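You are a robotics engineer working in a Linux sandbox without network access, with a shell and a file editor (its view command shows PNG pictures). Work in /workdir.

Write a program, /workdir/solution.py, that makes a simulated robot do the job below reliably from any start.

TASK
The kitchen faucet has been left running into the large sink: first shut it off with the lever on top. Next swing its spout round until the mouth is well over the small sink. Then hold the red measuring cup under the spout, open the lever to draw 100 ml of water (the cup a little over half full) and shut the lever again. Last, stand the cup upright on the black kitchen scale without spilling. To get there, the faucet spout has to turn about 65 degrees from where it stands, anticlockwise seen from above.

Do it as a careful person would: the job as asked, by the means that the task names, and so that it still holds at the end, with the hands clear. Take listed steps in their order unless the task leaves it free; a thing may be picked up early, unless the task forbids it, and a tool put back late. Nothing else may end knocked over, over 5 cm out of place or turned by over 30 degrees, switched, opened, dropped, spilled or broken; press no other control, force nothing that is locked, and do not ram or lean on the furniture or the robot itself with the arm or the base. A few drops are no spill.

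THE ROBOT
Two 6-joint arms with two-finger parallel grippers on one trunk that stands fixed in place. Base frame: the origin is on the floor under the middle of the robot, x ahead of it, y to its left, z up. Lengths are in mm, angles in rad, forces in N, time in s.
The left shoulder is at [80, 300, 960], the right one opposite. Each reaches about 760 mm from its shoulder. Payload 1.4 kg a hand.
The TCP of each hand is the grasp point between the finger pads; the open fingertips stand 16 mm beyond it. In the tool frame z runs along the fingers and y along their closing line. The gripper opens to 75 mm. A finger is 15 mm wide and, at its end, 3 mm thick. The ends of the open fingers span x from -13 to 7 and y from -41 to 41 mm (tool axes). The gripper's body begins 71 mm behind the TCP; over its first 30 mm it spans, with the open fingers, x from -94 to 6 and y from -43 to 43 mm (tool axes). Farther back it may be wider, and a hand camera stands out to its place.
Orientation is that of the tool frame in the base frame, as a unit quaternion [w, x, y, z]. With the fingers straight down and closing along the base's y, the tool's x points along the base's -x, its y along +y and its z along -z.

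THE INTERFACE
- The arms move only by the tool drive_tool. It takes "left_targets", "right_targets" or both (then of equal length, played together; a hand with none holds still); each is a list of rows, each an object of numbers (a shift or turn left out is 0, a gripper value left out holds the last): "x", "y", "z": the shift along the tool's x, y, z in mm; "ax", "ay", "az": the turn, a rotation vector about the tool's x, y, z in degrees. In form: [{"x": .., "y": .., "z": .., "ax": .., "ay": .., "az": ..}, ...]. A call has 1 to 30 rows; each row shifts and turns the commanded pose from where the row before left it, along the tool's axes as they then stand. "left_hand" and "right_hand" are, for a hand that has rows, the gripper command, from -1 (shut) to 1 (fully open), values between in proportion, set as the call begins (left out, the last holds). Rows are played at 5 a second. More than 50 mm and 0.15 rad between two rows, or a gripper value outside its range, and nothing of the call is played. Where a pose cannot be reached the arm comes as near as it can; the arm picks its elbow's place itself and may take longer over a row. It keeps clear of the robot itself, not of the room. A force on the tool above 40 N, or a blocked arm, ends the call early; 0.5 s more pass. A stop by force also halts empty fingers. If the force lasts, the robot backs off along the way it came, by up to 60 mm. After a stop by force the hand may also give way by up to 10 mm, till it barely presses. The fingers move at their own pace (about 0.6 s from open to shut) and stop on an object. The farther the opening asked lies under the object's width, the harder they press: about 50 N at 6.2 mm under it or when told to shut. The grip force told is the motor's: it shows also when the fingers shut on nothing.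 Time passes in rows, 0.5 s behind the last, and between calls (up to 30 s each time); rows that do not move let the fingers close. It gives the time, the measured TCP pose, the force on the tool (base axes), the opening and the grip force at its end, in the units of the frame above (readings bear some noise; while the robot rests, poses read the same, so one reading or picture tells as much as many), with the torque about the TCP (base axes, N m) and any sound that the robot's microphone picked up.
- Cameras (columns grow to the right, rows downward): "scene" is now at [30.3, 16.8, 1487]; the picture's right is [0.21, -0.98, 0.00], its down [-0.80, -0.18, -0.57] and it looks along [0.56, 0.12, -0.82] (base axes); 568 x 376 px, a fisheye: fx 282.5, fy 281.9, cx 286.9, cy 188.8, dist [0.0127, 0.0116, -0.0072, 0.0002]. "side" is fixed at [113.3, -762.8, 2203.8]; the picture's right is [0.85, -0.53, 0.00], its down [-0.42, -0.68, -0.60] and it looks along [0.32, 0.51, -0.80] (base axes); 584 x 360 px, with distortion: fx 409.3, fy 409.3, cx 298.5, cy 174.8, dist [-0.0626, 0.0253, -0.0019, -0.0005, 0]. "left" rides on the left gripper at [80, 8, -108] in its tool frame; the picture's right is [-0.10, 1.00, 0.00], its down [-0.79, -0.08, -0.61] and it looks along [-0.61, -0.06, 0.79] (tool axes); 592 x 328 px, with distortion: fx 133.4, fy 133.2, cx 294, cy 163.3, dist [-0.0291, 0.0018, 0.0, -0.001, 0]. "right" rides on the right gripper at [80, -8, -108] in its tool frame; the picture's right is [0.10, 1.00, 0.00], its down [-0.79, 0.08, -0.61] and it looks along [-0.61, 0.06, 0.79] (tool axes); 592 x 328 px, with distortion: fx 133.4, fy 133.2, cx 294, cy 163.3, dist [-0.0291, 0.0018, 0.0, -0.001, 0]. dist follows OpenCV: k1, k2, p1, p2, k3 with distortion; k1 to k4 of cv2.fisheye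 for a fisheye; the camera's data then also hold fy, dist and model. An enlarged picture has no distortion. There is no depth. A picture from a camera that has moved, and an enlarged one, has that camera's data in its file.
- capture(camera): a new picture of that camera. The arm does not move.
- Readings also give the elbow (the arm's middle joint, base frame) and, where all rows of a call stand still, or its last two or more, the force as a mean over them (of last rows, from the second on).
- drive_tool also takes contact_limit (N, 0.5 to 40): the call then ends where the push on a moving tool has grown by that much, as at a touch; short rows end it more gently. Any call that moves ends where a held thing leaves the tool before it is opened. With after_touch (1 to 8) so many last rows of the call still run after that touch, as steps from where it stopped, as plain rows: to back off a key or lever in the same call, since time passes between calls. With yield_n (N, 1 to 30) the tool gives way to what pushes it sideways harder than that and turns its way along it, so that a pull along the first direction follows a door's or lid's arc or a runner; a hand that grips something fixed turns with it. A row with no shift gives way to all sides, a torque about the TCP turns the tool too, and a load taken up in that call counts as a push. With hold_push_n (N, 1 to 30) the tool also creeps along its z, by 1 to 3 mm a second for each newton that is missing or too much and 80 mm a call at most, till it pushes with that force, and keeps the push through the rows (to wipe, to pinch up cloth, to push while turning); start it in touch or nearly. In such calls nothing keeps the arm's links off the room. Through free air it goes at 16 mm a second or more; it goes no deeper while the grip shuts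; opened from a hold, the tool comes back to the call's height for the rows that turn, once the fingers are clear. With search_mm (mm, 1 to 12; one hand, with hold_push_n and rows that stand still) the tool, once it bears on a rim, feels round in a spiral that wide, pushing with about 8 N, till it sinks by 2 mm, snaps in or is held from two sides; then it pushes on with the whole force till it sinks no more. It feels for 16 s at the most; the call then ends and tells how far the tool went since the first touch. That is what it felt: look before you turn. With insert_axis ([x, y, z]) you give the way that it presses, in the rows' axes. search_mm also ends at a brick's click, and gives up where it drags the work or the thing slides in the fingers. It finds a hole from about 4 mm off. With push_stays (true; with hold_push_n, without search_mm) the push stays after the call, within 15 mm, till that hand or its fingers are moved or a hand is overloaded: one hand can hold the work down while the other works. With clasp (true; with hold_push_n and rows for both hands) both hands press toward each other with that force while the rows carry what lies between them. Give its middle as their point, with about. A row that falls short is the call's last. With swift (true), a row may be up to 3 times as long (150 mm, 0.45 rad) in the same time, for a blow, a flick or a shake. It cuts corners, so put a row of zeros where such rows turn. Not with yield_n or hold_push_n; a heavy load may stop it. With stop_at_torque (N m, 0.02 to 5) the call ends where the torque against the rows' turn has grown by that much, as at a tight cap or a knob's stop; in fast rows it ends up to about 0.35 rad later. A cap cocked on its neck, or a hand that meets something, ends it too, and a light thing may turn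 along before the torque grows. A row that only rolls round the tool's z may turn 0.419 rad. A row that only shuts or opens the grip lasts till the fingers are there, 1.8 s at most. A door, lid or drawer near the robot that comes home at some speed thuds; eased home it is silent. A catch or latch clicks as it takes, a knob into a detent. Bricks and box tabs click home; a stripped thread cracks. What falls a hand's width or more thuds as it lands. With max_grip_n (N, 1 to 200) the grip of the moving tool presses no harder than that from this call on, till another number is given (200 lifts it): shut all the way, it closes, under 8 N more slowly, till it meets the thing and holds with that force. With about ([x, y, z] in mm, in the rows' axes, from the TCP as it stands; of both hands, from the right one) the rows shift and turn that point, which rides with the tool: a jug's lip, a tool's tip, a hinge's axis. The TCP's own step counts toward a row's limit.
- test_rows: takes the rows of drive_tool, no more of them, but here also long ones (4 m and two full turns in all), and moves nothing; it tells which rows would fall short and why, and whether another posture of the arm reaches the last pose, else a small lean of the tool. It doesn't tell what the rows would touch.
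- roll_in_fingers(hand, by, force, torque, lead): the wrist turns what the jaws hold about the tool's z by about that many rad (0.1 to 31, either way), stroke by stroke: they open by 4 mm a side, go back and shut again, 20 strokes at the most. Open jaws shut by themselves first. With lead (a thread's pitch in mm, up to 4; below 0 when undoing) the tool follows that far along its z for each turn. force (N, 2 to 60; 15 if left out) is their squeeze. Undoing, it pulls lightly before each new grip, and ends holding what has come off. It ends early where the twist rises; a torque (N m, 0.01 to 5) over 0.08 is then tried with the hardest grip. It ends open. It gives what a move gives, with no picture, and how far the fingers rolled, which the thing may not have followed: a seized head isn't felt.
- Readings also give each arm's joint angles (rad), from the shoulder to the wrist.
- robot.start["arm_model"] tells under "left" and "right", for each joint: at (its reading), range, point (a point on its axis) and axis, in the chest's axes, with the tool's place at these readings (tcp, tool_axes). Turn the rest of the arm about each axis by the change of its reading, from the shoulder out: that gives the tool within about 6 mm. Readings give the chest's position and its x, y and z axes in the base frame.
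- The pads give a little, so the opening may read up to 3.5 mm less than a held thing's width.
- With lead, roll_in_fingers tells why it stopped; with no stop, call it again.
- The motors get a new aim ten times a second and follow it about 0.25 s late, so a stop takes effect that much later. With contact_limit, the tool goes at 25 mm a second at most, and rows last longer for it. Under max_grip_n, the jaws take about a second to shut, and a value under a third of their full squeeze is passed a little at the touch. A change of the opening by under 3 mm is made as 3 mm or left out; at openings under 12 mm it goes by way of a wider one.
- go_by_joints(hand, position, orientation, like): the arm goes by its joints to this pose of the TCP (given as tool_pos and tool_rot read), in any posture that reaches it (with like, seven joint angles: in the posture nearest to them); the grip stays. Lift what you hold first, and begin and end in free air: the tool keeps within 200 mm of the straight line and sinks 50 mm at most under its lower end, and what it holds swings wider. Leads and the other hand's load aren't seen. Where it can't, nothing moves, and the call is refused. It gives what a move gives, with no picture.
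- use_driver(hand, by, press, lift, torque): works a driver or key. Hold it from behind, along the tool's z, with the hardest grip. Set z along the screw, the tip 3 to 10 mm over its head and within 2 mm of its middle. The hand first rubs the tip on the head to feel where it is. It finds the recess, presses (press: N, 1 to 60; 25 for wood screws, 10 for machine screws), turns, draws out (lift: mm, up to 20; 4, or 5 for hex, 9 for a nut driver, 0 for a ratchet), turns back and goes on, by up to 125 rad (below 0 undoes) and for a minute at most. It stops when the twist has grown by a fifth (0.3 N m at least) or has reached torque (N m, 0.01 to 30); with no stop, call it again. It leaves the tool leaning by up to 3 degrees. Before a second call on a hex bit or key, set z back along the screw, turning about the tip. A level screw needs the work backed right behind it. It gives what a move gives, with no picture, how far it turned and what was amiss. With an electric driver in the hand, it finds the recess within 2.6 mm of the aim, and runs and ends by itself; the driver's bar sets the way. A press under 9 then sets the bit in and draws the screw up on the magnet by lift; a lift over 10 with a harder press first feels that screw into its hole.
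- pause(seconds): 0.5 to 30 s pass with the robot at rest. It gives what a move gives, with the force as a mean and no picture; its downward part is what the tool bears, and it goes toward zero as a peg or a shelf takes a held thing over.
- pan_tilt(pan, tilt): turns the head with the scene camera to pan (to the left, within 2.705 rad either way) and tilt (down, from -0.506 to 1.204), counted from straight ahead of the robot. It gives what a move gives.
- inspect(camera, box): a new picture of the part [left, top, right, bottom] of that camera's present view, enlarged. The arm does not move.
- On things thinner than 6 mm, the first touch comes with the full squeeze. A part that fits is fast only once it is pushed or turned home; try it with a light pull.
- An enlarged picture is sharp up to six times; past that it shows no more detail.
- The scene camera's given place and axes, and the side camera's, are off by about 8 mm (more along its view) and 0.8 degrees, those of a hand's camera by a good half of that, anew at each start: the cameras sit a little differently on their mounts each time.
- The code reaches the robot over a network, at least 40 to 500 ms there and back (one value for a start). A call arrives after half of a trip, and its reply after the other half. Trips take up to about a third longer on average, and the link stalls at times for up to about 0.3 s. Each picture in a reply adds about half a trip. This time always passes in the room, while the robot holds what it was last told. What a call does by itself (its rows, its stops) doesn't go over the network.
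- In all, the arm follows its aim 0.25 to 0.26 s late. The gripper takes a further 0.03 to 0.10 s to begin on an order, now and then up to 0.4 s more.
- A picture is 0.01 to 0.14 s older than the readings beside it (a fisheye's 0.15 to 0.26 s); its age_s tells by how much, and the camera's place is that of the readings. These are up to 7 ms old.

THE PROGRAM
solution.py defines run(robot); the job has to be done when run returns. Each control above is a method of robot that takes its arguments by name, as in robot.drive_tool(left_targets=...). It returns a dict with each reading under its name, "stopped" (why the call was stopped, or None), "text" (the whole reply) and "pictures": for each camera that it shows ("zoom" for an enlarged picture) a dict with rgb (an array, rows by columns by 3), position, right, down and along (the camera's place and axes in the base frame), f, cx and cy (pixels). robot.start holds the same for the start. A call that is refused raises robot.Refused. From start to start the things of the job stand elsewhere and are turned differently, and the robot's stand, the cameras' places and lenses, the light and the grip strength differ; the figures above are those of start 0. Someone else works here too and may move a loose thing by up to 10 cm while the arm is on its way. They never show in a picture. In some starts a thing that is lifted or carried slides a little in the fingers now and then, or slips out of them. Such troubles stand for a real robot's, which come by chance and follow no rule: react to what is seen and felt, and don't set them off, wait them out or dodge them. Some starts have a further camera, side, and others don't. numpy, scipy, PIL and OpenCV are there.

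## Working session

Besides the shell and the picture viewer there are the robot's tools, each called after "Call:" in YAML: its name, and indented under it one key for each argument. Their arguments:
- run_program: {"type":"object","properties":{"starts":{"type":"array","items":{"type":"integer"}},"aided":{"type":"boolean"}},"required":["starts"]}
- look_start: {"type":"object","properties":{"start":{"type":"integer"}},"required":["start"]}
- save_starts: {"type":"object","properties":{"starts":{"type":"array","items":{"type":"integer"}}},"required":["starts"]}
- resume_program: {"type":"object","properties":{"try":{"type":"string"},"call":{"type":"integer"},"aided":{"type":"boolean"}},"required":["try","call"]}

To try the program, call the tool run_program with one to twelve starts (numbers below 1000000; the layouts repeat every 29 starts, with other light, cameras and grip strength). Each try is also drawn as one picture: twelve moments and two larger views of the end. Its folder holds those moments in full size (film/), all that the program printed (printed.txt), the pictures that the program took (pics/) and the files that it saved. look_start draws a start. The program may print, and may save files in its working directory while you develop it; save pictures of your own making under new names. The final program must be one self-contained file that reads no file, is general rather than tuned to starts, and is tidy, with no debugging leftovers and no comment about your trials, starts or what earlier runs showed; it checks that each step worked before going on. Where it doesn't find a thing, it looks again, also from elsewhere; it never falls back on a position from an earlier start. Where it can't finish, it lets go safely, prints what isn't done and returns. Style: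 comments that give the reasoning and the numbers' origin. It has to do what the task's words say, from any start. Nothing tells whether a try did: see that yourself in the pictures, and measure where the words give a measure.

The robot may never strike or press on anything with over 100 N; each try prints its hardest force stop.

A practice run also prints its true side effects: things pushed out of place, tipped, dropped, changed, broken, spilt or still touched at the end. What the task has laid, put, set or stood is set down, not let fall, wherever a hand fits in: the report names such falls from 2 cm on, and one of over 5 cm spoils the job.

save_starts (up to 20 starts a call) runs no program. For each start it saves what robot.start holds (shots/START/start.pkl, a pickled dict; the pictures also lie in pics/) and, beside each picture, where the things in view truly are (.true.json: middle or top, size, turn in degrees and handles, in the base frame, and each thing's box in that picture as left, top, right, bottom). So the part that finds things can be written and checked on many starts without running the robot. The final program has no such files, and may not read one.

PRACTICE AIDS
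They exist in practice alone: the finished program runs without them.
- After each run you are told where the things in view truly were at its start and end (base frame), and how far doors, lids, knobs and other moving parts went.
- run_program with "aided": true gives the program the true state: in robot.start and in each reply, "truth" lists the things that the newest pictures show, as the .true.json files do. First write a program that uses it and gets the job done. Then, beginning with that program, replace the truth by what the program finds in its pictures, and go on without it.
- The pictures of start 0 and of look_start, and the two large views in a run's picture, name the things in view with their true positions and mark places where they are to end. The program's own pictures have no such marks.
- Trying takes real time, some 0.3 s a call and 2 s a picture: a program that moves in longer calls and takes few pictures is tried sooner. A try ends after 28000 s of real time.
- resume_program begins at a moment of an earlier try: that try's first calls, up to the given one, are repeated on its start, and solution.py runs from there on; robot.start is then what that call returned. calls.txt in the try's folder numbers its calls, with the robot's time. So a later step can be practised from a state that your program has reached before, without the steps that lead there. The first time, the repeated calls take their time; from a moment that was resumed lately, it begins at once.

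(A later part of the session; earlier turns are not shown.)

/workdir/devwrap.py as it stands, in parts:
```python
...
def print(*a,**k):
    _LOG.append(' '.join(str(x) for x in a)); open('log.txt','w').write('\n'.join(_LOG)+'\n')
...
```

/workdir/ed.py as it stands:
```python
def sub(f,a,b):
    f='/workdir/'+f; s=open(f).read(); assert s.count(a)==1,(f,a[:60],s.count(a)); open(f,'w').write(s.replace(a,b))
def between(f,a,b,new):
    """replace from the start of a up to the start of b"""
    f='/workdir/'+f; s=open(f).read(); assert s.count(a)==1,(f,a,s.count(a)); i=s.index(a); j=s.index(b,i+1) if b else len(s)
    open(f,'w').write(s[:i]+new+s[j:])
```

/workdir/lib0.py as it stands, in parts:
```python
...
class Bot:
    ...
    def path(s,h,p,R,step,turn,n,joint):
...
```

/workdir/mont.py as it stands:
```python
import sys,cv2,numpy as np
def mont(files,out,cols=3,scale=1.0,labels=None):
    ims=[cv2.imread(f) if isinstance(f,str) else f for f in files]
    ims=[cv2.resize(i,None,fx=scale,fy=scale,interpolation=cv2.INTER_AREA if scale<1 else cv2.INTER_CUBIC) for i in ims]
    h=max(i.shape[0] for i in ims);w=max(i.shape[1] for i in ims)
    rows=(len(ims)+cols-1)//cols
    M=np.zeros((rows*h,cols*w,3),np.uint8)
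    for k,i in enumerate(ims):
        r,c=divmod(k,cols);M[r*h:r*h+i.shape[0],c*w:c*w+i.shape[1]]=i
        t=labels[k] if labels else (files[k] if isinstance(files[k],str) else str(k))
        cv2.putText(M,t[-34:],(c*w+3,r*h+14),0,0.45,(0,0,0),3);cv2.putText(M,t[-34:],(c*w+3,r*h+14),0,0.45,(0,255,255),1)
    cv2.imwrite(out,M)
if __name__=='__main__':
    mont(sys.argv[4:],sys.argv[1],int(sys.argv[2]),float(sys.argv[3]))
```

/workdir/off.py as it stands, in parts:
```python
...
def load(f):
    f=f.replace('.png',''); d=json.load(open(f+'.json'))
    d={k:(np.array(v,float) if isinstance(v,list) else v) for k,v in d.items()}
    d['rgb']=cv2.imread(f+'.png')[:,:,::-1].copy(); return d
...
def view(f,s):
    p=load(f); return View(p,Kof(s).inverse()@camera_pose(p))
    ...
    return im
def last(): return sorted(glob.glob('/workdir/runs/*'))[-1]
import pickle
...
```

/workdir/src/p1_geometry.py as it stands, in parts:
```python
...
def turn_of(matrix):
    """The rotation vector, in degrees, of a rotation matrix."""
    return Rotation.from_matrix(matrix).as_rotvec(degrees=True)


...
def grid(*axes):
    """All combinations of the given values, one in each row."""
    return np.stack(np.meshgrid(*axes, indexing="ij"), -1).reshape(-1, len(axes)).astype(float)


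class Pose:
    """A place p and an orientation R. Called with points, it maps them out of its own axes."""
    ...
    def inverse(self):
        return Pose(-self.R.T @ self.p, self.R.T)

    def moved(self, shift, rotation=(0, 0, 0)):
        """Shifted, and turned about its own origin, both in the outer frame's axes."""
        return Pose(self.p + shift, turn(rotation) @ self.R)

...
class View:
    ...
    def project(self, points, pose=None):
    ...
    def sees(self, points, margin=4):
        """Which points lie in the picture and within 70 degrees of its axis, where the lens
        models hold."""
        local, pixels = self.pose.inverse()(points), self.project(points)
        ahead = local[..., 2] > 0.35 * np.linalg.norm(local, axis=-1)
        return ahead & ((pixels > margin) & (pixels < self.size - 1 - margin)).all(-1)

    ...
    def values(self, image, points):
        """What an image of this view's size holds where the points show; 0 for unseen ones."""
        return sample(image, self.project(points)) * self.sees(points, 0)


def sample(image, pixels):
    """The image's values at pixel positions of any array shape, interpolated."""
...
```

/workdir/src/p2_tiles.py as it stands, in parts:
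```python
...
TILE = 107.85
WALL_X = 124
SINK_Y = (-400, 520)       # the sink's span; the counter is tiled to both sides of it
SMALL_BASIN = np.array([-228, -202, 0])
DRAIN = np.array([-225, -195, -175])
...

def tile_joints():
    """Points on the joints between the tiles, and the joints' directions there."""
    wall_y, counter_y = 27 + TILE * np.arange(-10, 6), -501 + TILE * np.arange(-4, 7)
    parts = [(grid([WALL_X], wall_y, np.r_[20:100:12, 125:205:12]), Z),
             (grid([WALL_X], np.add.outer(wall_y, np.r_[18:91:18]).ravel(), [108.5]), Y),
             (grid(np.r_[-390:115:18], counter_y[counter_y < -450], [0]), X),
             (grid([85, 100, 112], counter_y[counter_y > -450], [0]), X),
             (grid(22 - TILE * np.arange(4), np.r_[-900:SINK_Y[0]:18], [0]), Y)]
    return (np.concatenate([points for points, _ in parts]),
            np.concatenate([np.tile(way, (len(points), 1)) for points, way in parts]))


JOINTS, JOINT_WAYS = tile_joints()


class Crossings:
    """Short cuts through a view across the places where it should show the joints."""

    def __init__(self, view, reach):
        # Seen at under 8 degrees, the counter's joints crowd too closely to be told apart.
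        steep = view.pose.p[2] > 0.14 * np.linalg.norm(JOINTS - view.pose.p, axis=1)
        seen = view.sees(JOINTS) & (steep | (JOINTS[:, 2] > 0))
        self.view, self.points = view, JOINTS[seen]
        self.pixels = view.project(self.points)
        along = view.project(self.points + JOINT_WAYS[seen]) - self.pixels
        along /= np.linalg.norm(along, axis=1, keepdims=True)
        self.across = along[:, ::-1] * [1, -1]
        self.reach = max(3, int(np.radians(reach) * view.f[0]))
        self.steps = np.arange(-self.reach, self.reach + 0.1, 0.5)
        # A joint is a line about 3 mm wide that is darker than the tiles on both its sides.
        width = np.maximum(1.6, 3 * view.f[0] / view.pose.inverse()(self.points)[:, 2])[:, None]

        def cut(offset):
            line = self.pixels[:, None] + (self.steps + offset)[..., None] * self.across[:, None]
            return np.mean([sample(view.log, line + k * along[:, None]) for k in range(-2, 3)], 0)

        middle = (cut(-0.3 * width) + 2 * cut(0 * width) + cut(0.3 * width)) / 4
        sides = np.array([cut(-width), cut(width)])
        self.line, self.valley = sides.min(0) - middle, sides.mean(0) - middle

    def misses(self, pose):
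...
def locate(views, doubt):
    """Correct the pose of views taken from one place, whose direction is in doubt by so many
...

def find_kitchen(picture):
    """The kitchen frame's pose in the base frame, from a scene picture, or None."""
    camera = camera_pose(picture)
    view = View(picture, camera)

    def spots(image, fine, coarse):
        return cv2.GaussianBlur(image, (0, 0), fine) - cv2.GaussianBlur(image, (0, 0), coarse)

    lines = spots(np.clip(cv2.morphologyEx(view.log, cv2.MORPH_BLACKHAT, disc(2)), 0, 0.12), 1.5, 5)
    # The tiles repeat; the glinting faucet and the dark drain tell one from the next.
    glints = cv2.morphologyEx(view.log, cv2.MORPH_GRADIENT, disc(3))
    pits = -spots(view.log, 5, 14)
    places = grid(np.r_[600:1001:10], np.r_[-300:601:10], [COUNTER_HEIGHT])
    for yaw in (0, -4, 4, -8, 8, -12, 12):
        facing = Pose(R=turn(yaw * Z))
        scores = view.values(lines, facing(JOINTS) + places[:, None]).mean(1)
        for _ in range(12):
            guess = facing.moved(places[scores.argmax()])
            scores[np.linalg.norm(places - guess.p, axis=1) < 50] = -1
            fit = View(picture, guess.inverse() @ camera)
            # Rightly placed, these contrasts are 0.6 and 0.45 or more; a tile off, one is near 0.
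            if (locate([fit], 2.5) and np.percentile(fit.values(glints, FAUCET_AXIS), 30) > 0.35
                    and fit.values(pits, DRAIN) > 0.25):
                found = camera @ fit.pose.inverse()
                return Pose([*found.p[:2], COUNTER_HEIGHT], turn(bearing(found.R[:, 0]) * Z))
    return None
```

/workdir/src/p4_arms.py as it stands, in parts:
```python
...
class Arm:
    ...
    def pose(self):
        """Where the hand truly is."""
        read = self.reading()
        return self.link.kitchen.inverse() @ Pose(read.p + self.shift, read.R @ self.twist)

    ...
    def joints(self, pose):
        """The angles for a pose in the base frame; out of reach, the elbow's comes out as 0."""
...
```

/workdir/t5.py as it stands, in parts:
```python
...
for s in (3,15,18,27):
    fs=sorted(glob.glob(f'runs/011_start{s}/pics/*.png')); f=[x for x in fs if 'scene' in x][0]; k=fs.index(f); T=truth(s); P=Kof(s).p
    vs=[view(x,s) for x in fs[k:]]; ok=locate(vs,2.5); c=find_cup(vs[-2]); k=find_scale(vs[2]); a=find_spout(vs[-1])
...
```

View /workdir/v/a.png

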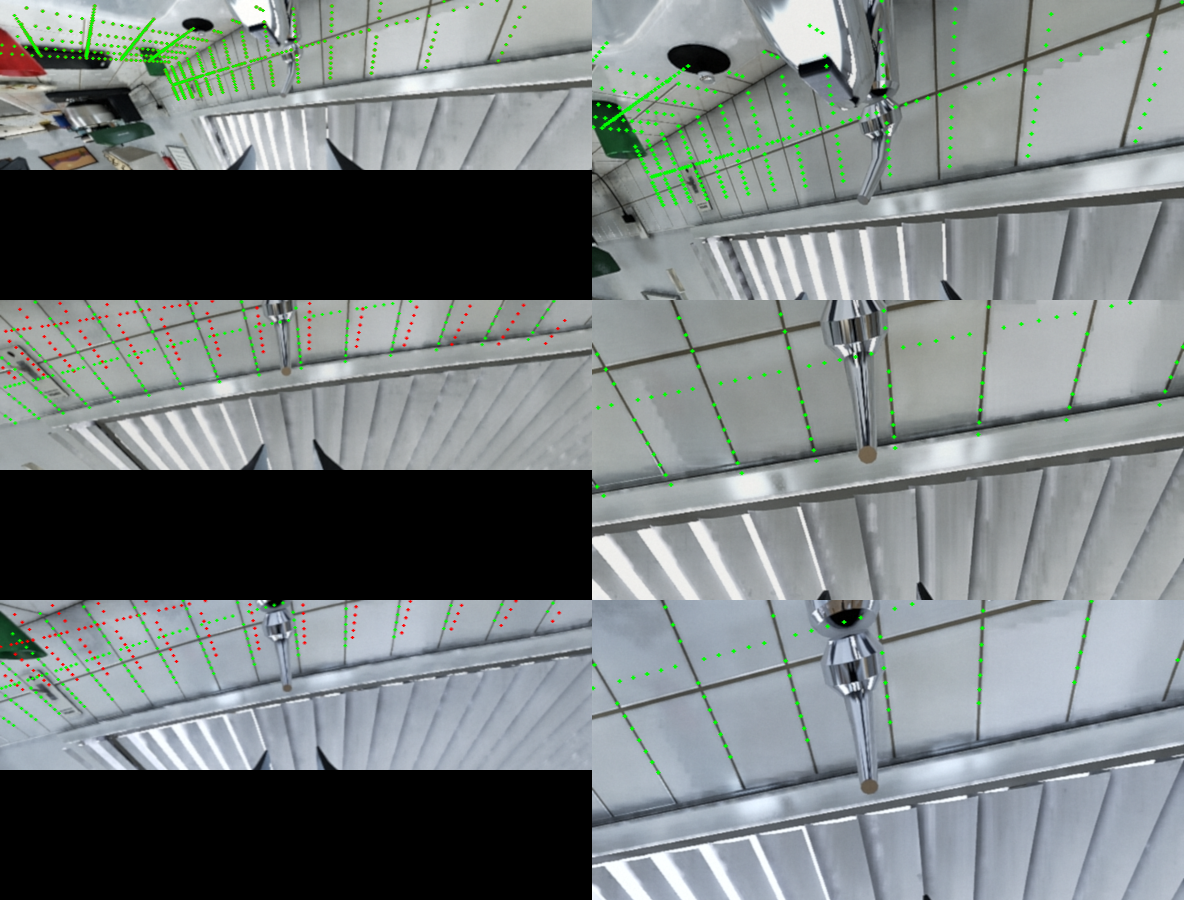

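```bash
cd /workdir && cat > bench.py <<'E'
# all (wide, zoom) pairs of the hand cameras in whole runs
from off import *
def pairs(pattern='01[3-9]_*'):
    out=[]
    for run in sorted(glob.glob('/workdir/runs/'+pattern)):
        s=int(run.split('start')[1]); fs=sorted(glob.glob(run+'/pics/*.png'),key=lambda f:int(os.path.basename(f).split('_')[0]))
        for a,b in zip(fs,fs[1:]):
            if ('_left' in a or '_right' in a) and '_zoom' in b and '000_' not in a: out.append((s,a,b))
    return out
def views(s,a,b):
    w,z=view(a,s),view(b,s); z.pose=w.pose; return [w,z]
def name(a): return a.split('runs/')[1].replace('/pics','').replace('start','').replace('.png','')
E
cat > t11.py <<'E'
from bench import *
P=pairs('01[78]_*'); print(len(P))
rows=[];labs=[]
ys,zs=np.r_[-500:400:2.0],np.r_[300:80:-1.0]
for s,a,b in P[::5]:
    vs=views(s,a,b)
    if not locate(vs,7) or locate.last[1]<.9: continue
    g=grid([WALL_X],ys,zs); im=vs[0].values(vs[0].grey,g); iz=vs[1].values(vs[1].grey,g); im=np.where(iz>0,iz,im).reshape(len(ys),-1).T
    rows.append(cv2.cvtColor(im.astype(np.uint8),cv2.COLOR_GRAY2BGR)); labs.append('%s %s'%(name(a),vs[0].pose.p.round()))
    for z in (108.5,216.3): cv2.line(rows[-1],(0,int(300-z)),(30,int(300-z)),(0,0,255))
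print(len(rows))
mont(rows[:12],'v/a.png',3,1.0,labels=labs)
E
python3 t11.py
```

```text
285
51
```

View /workdir/v/a.png

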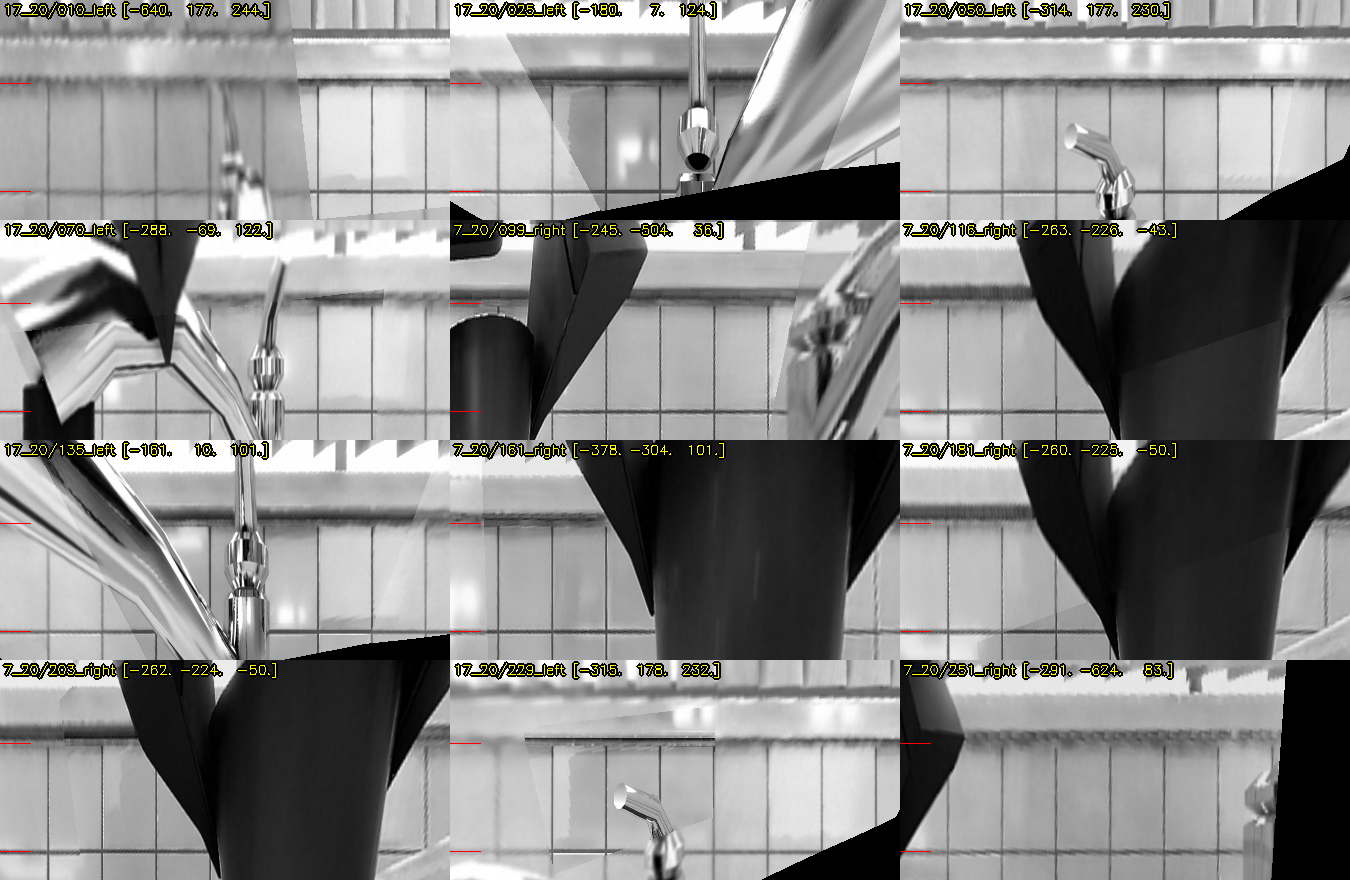

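```bash
cd /workdir && nproc && cp src/p2_tiles.py v/p2_old.py && cat > t12.py <<'E'
from bench import *
import off,multiprocessing as mp
cv2.setNumThreads(1)
P=pairs('01[5-9]_*')
P=[p for p in P if not('019_start12' in p[1] and int(os.path.basename(p[1])[:3])>220) and not ('019_start11' in p[1] and int(os.path.basename(p[1])[:3])>100)]
def zoomhalf(p): 
    return load(p[2])['f']
def job(k):
    s,a,b=P[k]; rng=np.random.default_rng(k); out=[]
    vs=views(s,a,b); p0=vs[0].pose
    tcp=np.array([0,0,0.])
    for j in range(3):
        st=p0.moved(rng.normal(0,8,3)*(j>0),rng.normal(0,.8,3)*(j>0))
        for v in vs: v.pose=st
        t=time.time(); ok=locate(vs,7); d=vs[0].pose
        out.append((ok,d([0,82,134]),d.p-p0.p,turn_of(d.R@p0.R.T),time.time()-t,locate.last if hasattr(locate,'last') else None))
    return k,p0.p,out
if __name__=='__main__':
    idx=[k for k in range(len(P)) if k%int(sys.argv[2])==0 or 'start10' in P[k][1] or '019_start13' in P[k][1]]
    with mp.Pool() as pool: R=pool.map(job,idx,4)
    pickle.dump((P,R),open(f'v/{sys.argv[1]}.pkl','wb'))
E
cat > t13.py <<'E'
from bench import *
P,R=pickle.load(open(f'v/{sys.argv[1]}.pkl','rb'))
nf=nb=0; L=[]
for k,p,out in R:
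    ok=[o for o in out if o[0]]; nf+=3-len(ok)
    spread=np.ptp([o[1] for o in ok],axis=0).max() if ok else 0
    nb+=spread>7
    if spread>7 or len(ok)<3: L.append((name(P[k][1]),p.round(),len(ok),round(spread),[o[2].round().tolist() for o in ok][:2]))
print(len(R),'pairs; fails',nf,'spread>7:',nb,'time',np.mean([o[4] for _,_,out in R for o in out]))
for l in L[:int(sys.argv[2])]: print(*l)
E
export OMP_NUM_THREADS=1 OPENBLAS_NUM_THREADS=1; time python3 t12.py old 3 && python3 t13.py old 0
```

```text
2
293 pairs; fails 87 spread>7: 43 time 0.1820620492321097
real	1m25.704s
user	2m38.697s
sys	0m3.460s
```

```bash
cd /workdir && python3 - <<'E'
from bench import *
import collections
c=collections.Counter()
for s,a,b in pairs('019_start14'):
    d=json.load(open(b.replace('.png','.json'))); c[(round(d['f']),round(d['cx']),round(d['cy']))]+=1
print(c)
E
python3 - <<'E'
import sys; sys.path.insert(0,'/workdir')
from ed import *
f='src/p2_tiles.py'
between(f,'def tile_joints():','def find_kitchen(picture):','''def tile_joints():
    """Points on the joints between the tiles, with the joints' directions and kinds: upright and
    level ones on the wall, and those that run towards and along it on the counter."""
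    wall_y, counter_y = 27 + TILE * np.arange(-10, 6), -501 + TILE * np.arange(-4, 7)
    parts = [(grid([WALL_X], wall_y, np.r_[20:100:12, 125:205:12]), Z),
             (grid([WALL_X], np.add.outer(wall_y, np.r_[18:91:18]).ravel(), [108.5]), Y),
             (np.concatenate([grid(np.r_[-390:115:18], counter_y[counter_y < -450], [0]),
                              grid([85, 100, 112], counter_y[counter_y > -450], [0])]), X),
             (grid(22 - TILE * np.arange(4), np.r_[-900:SINK_END:18], [0]), Y)]
    kinds = np.repeat(np.arange(4), [len(points) for points, _ in parts])
    ways = np.array([way for _, way in parts])
    return np.concatenate([points for points, _ in parts]), ways[kinds], kinds


JOINTS, JOINT_WAYS, JOINT_KINDS = tile_joints()


class Crossings:
    """Short cuts through a view across the places where it should show the joints."""

    def __init__(self, view, reach):
        # Seen at under 8 degrees, the counter's joints crowd too closely to be told apart.
        steep = view.pose.p[2] > 0.14 * np.linalg.norm(JOINTS - view.pose.p, axis=1)
        seen = view.sees(JOINTS) & (steep | (JOINTS[:, 2] > 0))
        self.view, self.points, self.kinds = view, JOINTS[seen], JOINT_KINDS[seen]
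        self.pixels = view.project(self.points)
        along = view.project(self.points + JOINT_WAYS[seen]) - self.pixels
        along /= np.linalg.norm(along, axis=1, keepdims=True)
        self.across = along[:, ::-1] * [1, -1]
        self.reach = max(3, int(np.radians(reach) * view.f[0]))
        self.steps = np.arange(-self.reach, self.reach + 0.1, 0.5)
        # A joint is a line about 3 mm wide that is darker than the tiles on both its sides.
        width = np.maximum(1.6, 3 * view.f[0] / view.pose.inverse()(self.points)[:, 2])[:, None]

        def cut(offset):
            line = self.pixels[:, None] + (self.steps + offset)[..., None] * self.across[:, None]
            return np.mean([sample(view.log, line + k * along[:, None]) for k in range(-2, 3)], 0)

        middle = (cut(-0.3 * width) + 2 * cut(0 * width) + cut(0.3 * width)) / 4
        sides = np.array([cut(-width), cut(width)])
        self.line, self.valley = sides.min(0) - middle, sides.mean(0) - middle

    def misses(self, pose):
        """How far across each joint it would show from the pixels, were the camera at pose."""
        return ((self.view.project(self.points, pose) - self.pixels) * self.across).sum(1)

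    def best_change(self, steps, slack):
        """The change of the camera's pose that puts most joints within slack degrees of lines. It
        is made of up to ten of each step; a step is a shift and a turn, six numbers."""
        slopes = np.array([self.misses(self.view.pose.moved(s[:3], s[3:])) for s in steps])
        blur = 2 * int(2 * np.radians(slack) * self.view.f[0]) + 1
        # The cap keeps a few strong edges from outvoting the many faint joints.
        lines = cv2.dilate(np.clip(self.line, 0, 0.12), np.ones((1, blur), np.uint8))
        counts = grid(*[np.r_[-10:11]] * len(steps))
        places = np.rint(2 * (counts @ slopes + self.reach)).astype(int).clip(0, len(self.steps) - 1)
        scores = lines[np.arange(len(lines)), places].sum(1) - 1e-4 * np.abs(counts).sum(1)
        return counts[scores.argmax()] @ steps

    def snap(self):
        """Move each cut's pixel onto the line that it crosses; found tells which cross one."""
        rows, at = np.arange(len(self.line)), self.line.argmax(1).clip(2, len(self.steps) - 3)
        at += np.argmax([self.valley[rows, at + k] for k in (-1, 0, 1)], 0) - 1
        a, b, c = (self.valley[rows, at + k] for k in (-1, 0, 1))
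        offset = self.steps[at] + 0.5 * np.clip((a - c) / (2 * (a - 2 * b + c) - 1e-9), -1, 1)
        self.found = (self.line.max(1) > 0.035) & (np.abs(offset) < self.reach - 1)
        self.pixels = self.pixels + offset[:, None] * self.across
        return self


def fit_joints(views, start, change):
    """From a pose and a first change of it, the pose that fits the joints in these views, and the
    share of each kind of joint that it hits; kinds that hardly show are left out."""
    usual = np.array([12, 12, 12, 3.5, 3.5, 3.5])    # a weak pull to the pose as it was thought

    def cuts_at(change, reach):
        for view in views:
            view.pose = start.moved(change[:3], change[3:])
        return [Crossings(view, reach) for view in views]

    for reach in (2.6, 1.7, 0, 0.9, 0.6):
        if reach == 0:
            # Upright joints alone fit at any height, so the level ones are sought on their own.
            change = change + cuts_at(change, 12)[0].best_change(5 * np.eye(6)[2:3], 0.4)
            continue
        cuts = [cut.snap() for cut in cuts_at(change, reach)]

        def misses(c):
            pose = start.moved(c[:3], c[3:])
            return np.concatenate([cut.misses(pose) * cut.found for cut in cuts] + [c / usual])

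        fit = least_squares(misses, change, loss="cauchy", f_scale=max(0.5, cuts[0].reach / 5),
                            x_scale=usual)
        change = fit.x
    kinds = np.concatenate([cut.kinds for cut in cuts])
    found = np.concatenate([cut.found for cut in cuts])
    hits = found & (np.abs(fit.fun[:-6]) < 0.7)
    return start.moved(change[:3], change[3:]), np.bincount(kinds, hits, 4), np.bincount(kinds, found, 4), np.bincount(kinds, None, 4)


def locate(views, doubt):
    """Correct the pose of views taken from one place, whose direction is in doubt by so many
    degrees, so that the joints fit. Tells whether they do; if not, the pose is left as it was."""
    start = views[0].pose
    if views[0].sees(JOINTS).sum() < 60:
        return False
    # At a grazing angle the joints crowd and can mislead the search, so no turn is tried too.
    turned = Crossings(views[0], 1.6 * doubt).best_change(doubt / 10 * np.eye(6)[3:], 0.06 * doubt)
    fits = [fit_joints(views, start, change) for change in (turned, np.zeros(6))]
    pose, hits, found_, seen = max(fits, key=lambda f: (f[1] / np.sqrt(f[3] + 10)).sum() / np.sqrt(f[3]).sum())
    found = hits.sum() >= 60 and hits.sum() > 0.75 * found_.sum()
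    for view in views:
        view.pose = pose if found else start
    locate.last = (hits.sum(), hits.sum() / max(found_.sum(), 1), pose.p - start.p, hits, seen, pose)
    return found


''')
sub(f,"SINK_Y = (-400, 520)       # the sink's span; the counter is tiled to both sides of it\n","SINK_END = -400    # from this y on to the right the counter is tiled\n")
sub('t12.py',"def zoomhalf","P=[p for p in P if json.load(open(p[2].replace('.png','.json')))['cy']>310]\ndef zoomhalf")
sub('t12.py',"locate.last if hasattr(locate,'last') else None","locate.last[:5] if hasattr(locate,'last') else None")
E
export OMP_NUM_THREADS=1 OPENBLAS_NUM_THREADS=1; time python3 t12.py new 2 && python3 t13.py new 60
```

```text
Counter({(246, 290, 327): 35, (248, 276, 221): 9, (248, 276, 219): 4, (248, 273, 221): 2, (248, 273, 223): 2, (539, 291, 223): 1, (539, 300, 227): 1, (868, 322, 750): 1, (860, 368, 812): 1, (859, 375, 818): 1})
311 pairs; fails 81 spread>7: 32 time 0.27943503281694515
015_0/099_right [-381. -482.   35.] 3 7 [[-6.0, 6.0, -1.0], [-5.0, 6.0, -10.0]]
015_0/131_left [-208.   11.   99.] 3 18 [[-5.0, -5.0, -10.0], [-5.0, -5.0, 8.0]]
015_15/212_right [-456. -568.  118.] 3 100 [[-0.0, 2.0, 90.0], [-2.0, 1.0, -10.0]]
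016_24/084_right [-514. -436.   41.] 3 13 [[-6.0, 2.0, -4.0], [-8.0, 1.0, 11.0]]
016_5/068_left [-290.  -77.  125.] 3 20 [[-1.0, 11.0, -1.0], [-1.0, 11.0, -1.0]]
016_5/085_right [-464. -519.   38.] 3 13 [[-2.0, 4.0, 5.0], [-1.0, 4.0, -10.0]]
017_20/042_left [-157.    7.   95.] 3 20 [[3.0, 4.0, 1.0], [-17.0, -14.0, -2.0]]
017_20/089_right [-308. -505.   38.] 0 0 []
017_20/132_left [-162.   10.   95.] 3 22 [[2.0, 1.0, 1.0], [-4.0, -18.0, 2.0]]
017_20/139_left [-161.   10.  102.] 3 15 [[2.0, 1.0, 1.0], [2.0, 1.0, 2.0]]
017_24/034_left [-129.   18.  121.] 3 38 [[-10.0, -12.0, -5.0], [-10.0, -12.0, -5.0]]
017_24/140_left [-155.   17.   97.] 3 14 [[-9.0, -11.0, -7.0], [4.0, -13.0, -5.0]]
017_24/263_right [-272. -570.   58.] 3 10 [[-10.0, -3.0, -4.0], [-11.0, -4.0, 9.0]]
017_5/031_left [-142.    6.  127.] 0 0 []
017_5/063_left [-262.  165.  178.] 2 0 [[-2.0, 7.0, -3.0], [-2.0, 7.0, -3.0]]
017_5/132_left [-275.    1.  214.] 3 25 [[-2.0, 9.0, 18.0], [-2.0, 8.0, -6.0]]
017_5/148_left [-166.    6.  103.] 3 17 [[-1.0, 6.0, -7.0], [-1.0, 6.0, -7.0]]
017_5/169_left [-162.    5.  104.] 3 13 [[0.0, 8.0, -9.0], [0.0, 7.0, 5.0]]
018_6/028_left [-140.    8.  126.] 2 0 [[-2.0, -4.0, -10.0], [-2.0, -4.0, -10.0]]
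018_9/091_right [-485. -515.   38.] 3 21 [[-7.0, -6.0, 19.0], [-5.0, -7.0, -7.0]]
018_9/116_left [-276.   -2.  206.] 1 0 [[-1.0, 1.0, -3.0]]
019_10/012_left [-326.  172.  217.] 0 0 []
019_10/022_left [-181.    5.  158.] 0 0 []
019_10/026_left [-139.    8.  157.] 0 0 []
019_10/033_left [-322.  181.  260.] 3 108 [[10.0, -108.0, 5.0], [10.0, 0.0, 5.0]]
019_10/035_left [-322.  181.  260.] 3 108 [[9.0, -108.0, 3.0], [9.0, -0.0, 3.0]]
019_10/044_left [-182.    4.  155.] 0 0 []
019_10/048_left [-184.    9.  233.] 0 0 []
019_10/050_left [-184.    9.  233.] 0 0 []
019_10/056_left [-139.    9.  232.] 0 0 []
019_10/061_left [-324.  180.  295.] 3 108 [[11.0, -107.0, 4.0], [11.0, 1.0, 4.0]]
019_10/063_left [-324.  180.  295.] 3 108 [[11.0, -106.0, 3.0], [11.0, 1.0, 3.0]]
019_10/066_left [-324.  161.  318.] 3 108 [[10.0, -105.0, 4.0], [10.0, -105.0, 4.0]]
019_10/073_left [-335.  132.  324.] 3 108 [[10.0, -104.0, 4.0], [10.0, 4.0, 4.0]]
019_10/079_left [-333.  177.  316.] 3 108 [[11.0, -106.0, 4.0], [11.0, 2.0, 4.0]]
019_10/090_left [-329.  134.  317.] 3 109 [[9.0, 5.0, 4.0], [10.0, -104.0, 7.0]]
019_10/095_left [-334.  176.  314.] 3 109 [[11.0, -106.0, 4.0], [11.0, 2.0, 2.0]]
019_10/100_left [-332.  155.  324.] 3 108 [[9.0, -104.0, 3.0], [9.0, -103.0, 2.0]]
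019_10/104_left [-332.  132.  320.] 2 0 [[9.0, -105.0, 5.0], [9.0, -105.0, 5.0]]
019_11/027_left [-147.   16.  132.] 2 0 [[3.0, -9.0, -13.0], [3.0, -9.0, -13.0]]
019_12/059_left [-258.  152.  121.] 1 0 [[-7.0, 14.0, 3.0]]
019_13/021_left [-284.   12.  215.] 2 0 [[10.0, 3.0, -10.0], [10.0, 3.0, -10.0]]
019_13/027_left [-184.    6.  171.] 0 0 []
019_13/031_left [-190.    8.  172.] 0 0 []
019_13/037_left [-146.   10.  171.] 0 0 []
019_13/051_left [-286.   14.  223.] 2 0 [[10.0, 3.0, -10.0], [10.0, 3.0, -10.0]]
019_13/055_left [-186.    6.  166.] 0 0 []
019_13/060_left [-191.   10.  170.] 0 0 []
019_13/067_left [-148.    8.  173.] 0 0 []
019_13/071_left [-146.   11.  172.] 0 0 []
019_13/084_left [-284.   15.  222.] 3 52 [[10.0, 3.0, -10.0], [10.0, 4.0, 42.0]]
019_13/089_left [-186.    5.  168.] 0 0 []
019_13/093_left [-191.   10.  247.] 0 0 []
019_13/095_left [-191.   10.  247.] 0 0 []
019_13/130_left [-339.  139.  336.] 1 0 [[20.0, -114.0, 15.0]]
019_13/132_left [-339.  139.  336.] 0 0 []
019_13/136_left [-336.  185.  328.] 3 130 [[-2.0, 7.0, -6.0], [-10.0, 12.0, -2.0]]
019_14/022_left [-183.    8.  125.] 1 0 [[10.0, -8.0, 12.0]]
019_14/033_left [-138.   10.  126.] 3 117 [[10.0, -7.0, 9.0], [10.0, -7.0, 9.0]]
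019_14/066_left [-259.  165.  177.] 2 8 [[12.0, -9.0, 13.0], [10.0, -8.0, 4.0]]
real	2m17.058s
user	4m17.100s
sys	0m3.910s
```

```bash
cd /workdir && cat > t14.py <<'E'
from bench import *
import multiprocessing as mp
cv2.setNumThreads(1)
def job(run):
    out=[]; st={}
    for s,a,b in pairs(run):
        d=json.load(open(b.replace('.png','.json')))
        if d['cy']<310: continue
        side='L' if 'left' in a else 'R'
        vs=views(s,a,b); p0=vs[0].pose
        sh,tw=st.get(side,(np.zeros(3),np.eye(3)))
        for v in vs: v.pose=Pose(p0.p+sh,p0.R@tw)
        ok=locate(vs,7); d=vs[0].pose
        if ok: st[side]=(d.p-p0.p,p0.R.T@d.R)
        out.append((name(a),ok,p0.p.round(),(d.p-p0.p).round(),turn_of(p0.R.T@d.R).round(1),locate.last[3].astype(int),locate.last[4].astype(int)))
    return out
if __name__=='__main__':
    with mp.Pool() as pool: R=pool.map(job,sys.argv[1:],1)
    for r in R:
        last=None
        for o in r:
            if last is None or np.abs(o[2]-last).max()>12 or not o[1]: print(*o)
            last=o[2]
E
export OMP_NUM_THREADS=1 OPENBLAS_NUM_THREADS=1; python3 t14.py 019_start14 017_start5 | sed 's/\. / /g; s/\.\]/]/g; s/  */ /g; s/\[ /[/g; s/ \]/]/g'
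```

```text
019_14/012_left True [-313 174 220] [5 -10 7] [0.7 1.9 -2.9] [262 115 58 73] [341 124 162 109]
019_14/018_left True [-273 7 211] [12 -6 6] [1.2 0.9 -2] [132 39 0 0] [134 44 0 0]
019_14/022_left True [-183 8 125] [10 -8 11] [1.7 0.5 -2.1] [61 17 0 0] [95 20 0 0]
019_14/028_left True [-139 9 117] [10 -8 6] [1 1.1 -2.4] [52 14 0 0] [89 22 0 0]
019_14/057_left True [-314 183 227] [6 -13 6] [0.6 1.6 -3] [255 105 61 66] [326 114 146 96]
019_14/066_left True [-259 165 177] [10 -8 4] [1.2 1.6 -2.9] [186 50 6 8] [299 110 41 15]
019_14/069_left True [-266 165 129] [11 -8 2] [1.2 1.4 -2.8] [163 65 4 6] [345 125 69 33]
019_14/073_left True [-305 -51 122] [12 -7 2] [1.4 1.2 -1.7] [249 92 22 43] [342 123 111 66]
019_14/077_left True [-292 -75 122] [13 -7 2] [1.4 1.1 -1.7] [240 87 23 44] [327 120 111 65]
019_14/089_right True [-523 -516 115] [-1 -3 3] [-1.9 -1.1 1.5] [358 141 113 44] [434 156 226 183]
019_14/096_right True [-456 -508 41] [-1 -3 4] [-2 -1.1 1.3] [236 105 1 9] [376 153 55 58]
019_14/104_right True [-582 -544 111] [-1 -3 3] [-2 -1.1 1.6] [374 146 90 34] [448 160 272 212]
019_14/109_right True [-528 -542 40] [-1 -2 2] [-2 -1.2 1.6] [257 106 6 3] [383 154 43 36]
019_14/114_right True [-459 -533 32] [-1 -3 3] [-1.9 -1 1.6] [218 88 4 4] [345 142 41 32]
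019_14/134_right True [-367 -322 109] [-1 -2 3] [-1.3 -1.1 1.2] [143 69 14 7] [294 109 43 8]
019_14/140_right True [-252 -238 -47] [-2 -4 4] [-1 -0.9 1.2] [72 37 0 0] [242 97 0 0]
019_14/144_left True [-272 6 211] [11 -6 7] [1.3 0.9 -2] [122 33 0 0] [125 35 0 0]
019_14/149_left True [-207 7 94] [10 -8 9] [1.3 0.7 -2.2] [101 45 0 0] [139 60 0 0]
019_14/155_left True [-163 10 93] [10 -8 9] [1.4 0.8 -2.2] [85 36 0 0] [122 56 0 0]
019_14/189_right True [-374 -314 102] [-1 -3 3] [-1.3 -0.9 1.2] [131 61 8 6] [287 109 39 7]
019_14/196_right True [-253 -238 -45] [-1 -3 3] [-1.2 -0.7 1.2] [73 37 0 0] [242 96 0 0]
019_14/211_right True [-376 -317 102] [-0 -2 2] [-1.3 -0.9 1.1] [130 57 7 6] [289 109 39 8]
019_14/218_right True [-253 -236 -46] [-2 -2 3] [-1.1 -0.6 1.3] [72 34 0 0] [241 95 0 0]
019_14/232_right True [-373 -317 102] [-1 -3 3] [-1.2 -0.9 1.2] [126 65 8 7] [287 108 39 8]
019_14/238_right True [-254 -237 -47] [-3 -2 3] [-1 -0.6 1.4] [73 33 0 0] [242 95 0 0]
019_14/254_left True [-315 185 228] [6 -12 7] [0.6 1.6 -3.1] [196 106 23 39] [324 113 146 96]
019_14/263_right True [-540 -591 118] [-1 -3 3] [-1.9 -1 2] [262 98 115 63] [372 128 301 224]
019_14/270_right True [-427 -622 71] [-1 -3 3] [-1.8 -1.1 2] [187 82 69 44] [295 113 209 207]
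019_14/276_right True [-426 -621 45] [-2 -3 4] [-1.8 -1.3 1.9] [190 68 7 13] [299 112 109 111]
017_5/012_left True [-312 193 221] [-0 7 -3] [1.2 0.2 -2.2] [249 117 50 80] [354 126 181 127]
017_5/018_left True [-274 7 212] [-1 8 -5] [2.3 -1.6 -0.4] [178 59 0 0] [183 67 0 0]
017_5/022_left True [-188 5 130] [-1 6 -7] [2.4 -1.7 -0.5] [80 31 0 0] [115 37 0 0]
017_5/027_left True [-142 6 128] [0 6 -8] [2.5 -1.7 -0.7] [55 25 0 0] [99 31 0 0]
017_5/034_left True [-158 4 106] [0 8 -8] [2.5 -1.6 -0.5] [98 38 0 0] [120 51 0 0]
017_5/054_left True [-327 172 232] [1 5 -3] [1.3 -0.1 -2.3] [245 111 44 71] [335 120 154 102]
017_5/063_left True [-262 165 178] [-2 7 -3] [2 -0.5 -1.6] [184 75 5 14] [311 115 56 23]
017_5/067_left True [-273 160 132] [-2 7 -0] [2 -0.6 -1.7] [184 75 8 16] [356 127 69 36]
017_5/071_left True [-300 -54 127] [-1 11 -1] [2.5 -1.1 -0.2] [263 94 16 42] [346 126 111 67]
017_5/074_left True [-292 -78 127] [-0 11 -1] [2.6 -1 -0.1] [257 91 17 38] [342 123 112 66]
017_5/087_right True [-506 -516 113] [-3 3 5] [-2.2 0.2 -2.3] [381 138 96 62] [430 155 216 172]
017_5/091_right True [-464 -519 37] [-2 3 5] [-2.2 0.4 -2.4] [235 105 14 11] [359 155 48 54]
017_5/098_right True [-595 -540 112] [-3 2 5] [-2.3 0.3 -2.4] [394 150 127 60] [434 160 259 205]
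017_5/103_right True [-546 -530 37] [-2 2 5] [-2.3 0.2 -2.4] [293 121 11 0] [389 158 36 32]
017_5/107_right True [-478 -518 31] [-2 2 7] [-2 0.3 -2.4] [249 101 4 11] [357 155 36 30]
017_5/122_right True [-372 -315 100] [-2 5 4] [-1.7 0.2 -2.6] [168 73 7 5] [290 109 42 8]
017_5/128_right True [-254 -234 -47] [-5 5 3] [-1.4 0.6 -2.5] [82 35 0 0] [239 94 0 0]
017_5/132_left True [-275 1 214] [-2 8 -6] [2.4 -1.5 -0.3] [134 38 0 0] [150 54 0 0]
017_5/137_left True [-209 4 103] [-1 7 -7] [2.3 -1.7 -0.5] [118 55 0 0] [154 70 0 0]
017_5/141_left True [-167 6 101] [-1 6 -7] [2.3 -1.7 -0.5] [104 48 0 0] [142 66 0 0]
017_5/197_right True [-368 -319 104] [-2 5 2] [-1.7 0.4 -2.7] [149 68 5 6] [287 108 39 8]
017_5/204_right True [-257 -235 -48] [-2 3 1] [-1.6 0.6 -2.6] [84 36 0 0] [239 94 0 0]
017_5/224_left True [-328 173 229] [1 5 -3] [1.3 -0 -2.3] [202 109 31 50] [343 123 155 100]
017_5/238_right True [-374 -614 130] [-3 2 4] [-2.1 0.3 -2.1] [235 83 101 80] [318 111 217 161]
017_5/244_right True [-263 -625 68] [-3 2 4] [-2 0.2 -2.1] [185 66 78 44] [238 87 164 109]
017_5/250_right True [-262 -627 48] [-3 2 4] [-2 0.2 -2.1] [186 68 27 30] [243 87 120 124]
```

```bash
cd /workdir && cat > t10.py <<'E'
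from off import *
run,s,a,b=('019_start10',10,'012_left','013_zoom')
w=view(f'runs/{run}/pics/{a}',s); z=view(f'runs/{run}/pics/{b}',s); z.pose=w.pose; p0=w.pose
ok=locate([w,z],7); L=locate.last; print(ok,L[:5],turn_of(p0.R.T@L[5].R))
w.pose=z.pose=L[5]
ims=[]
for v in (w,z):
    c=Crossings(v,.6); px=c.pixels.copy(); c.snap(); m=np.abs(c.misses(v.pose))
    im=cv2.resize(v.rgb[:,:,::-1],None,fx=2,fy=2,interpolation=cv2.INTER_CUBIC)
    for p,f,mm in zip(px,c.found,m): cv2.circle(im,(int(p[0]*2+.5),int(p[1]*2+.5)),1,(255,0,0) if not f else (0,200,0) if mm<.7 else (0,0,255),-1)
    ims.append(im[:330] if v is w else im[:460])
cv2.imwrite('v/a.png',np.vstack([i[:,:1184] for i in ims]))
E
python3 t10.py
```

```text
False (np.float64(332.0), np.float64(0.6845360824742268), array([11. ,  1. ,  8.5]), array([156., 113.,  34.,  29.]), array([343, 120, 184, 132])) [ 1.8 -0.3  3. ]
```

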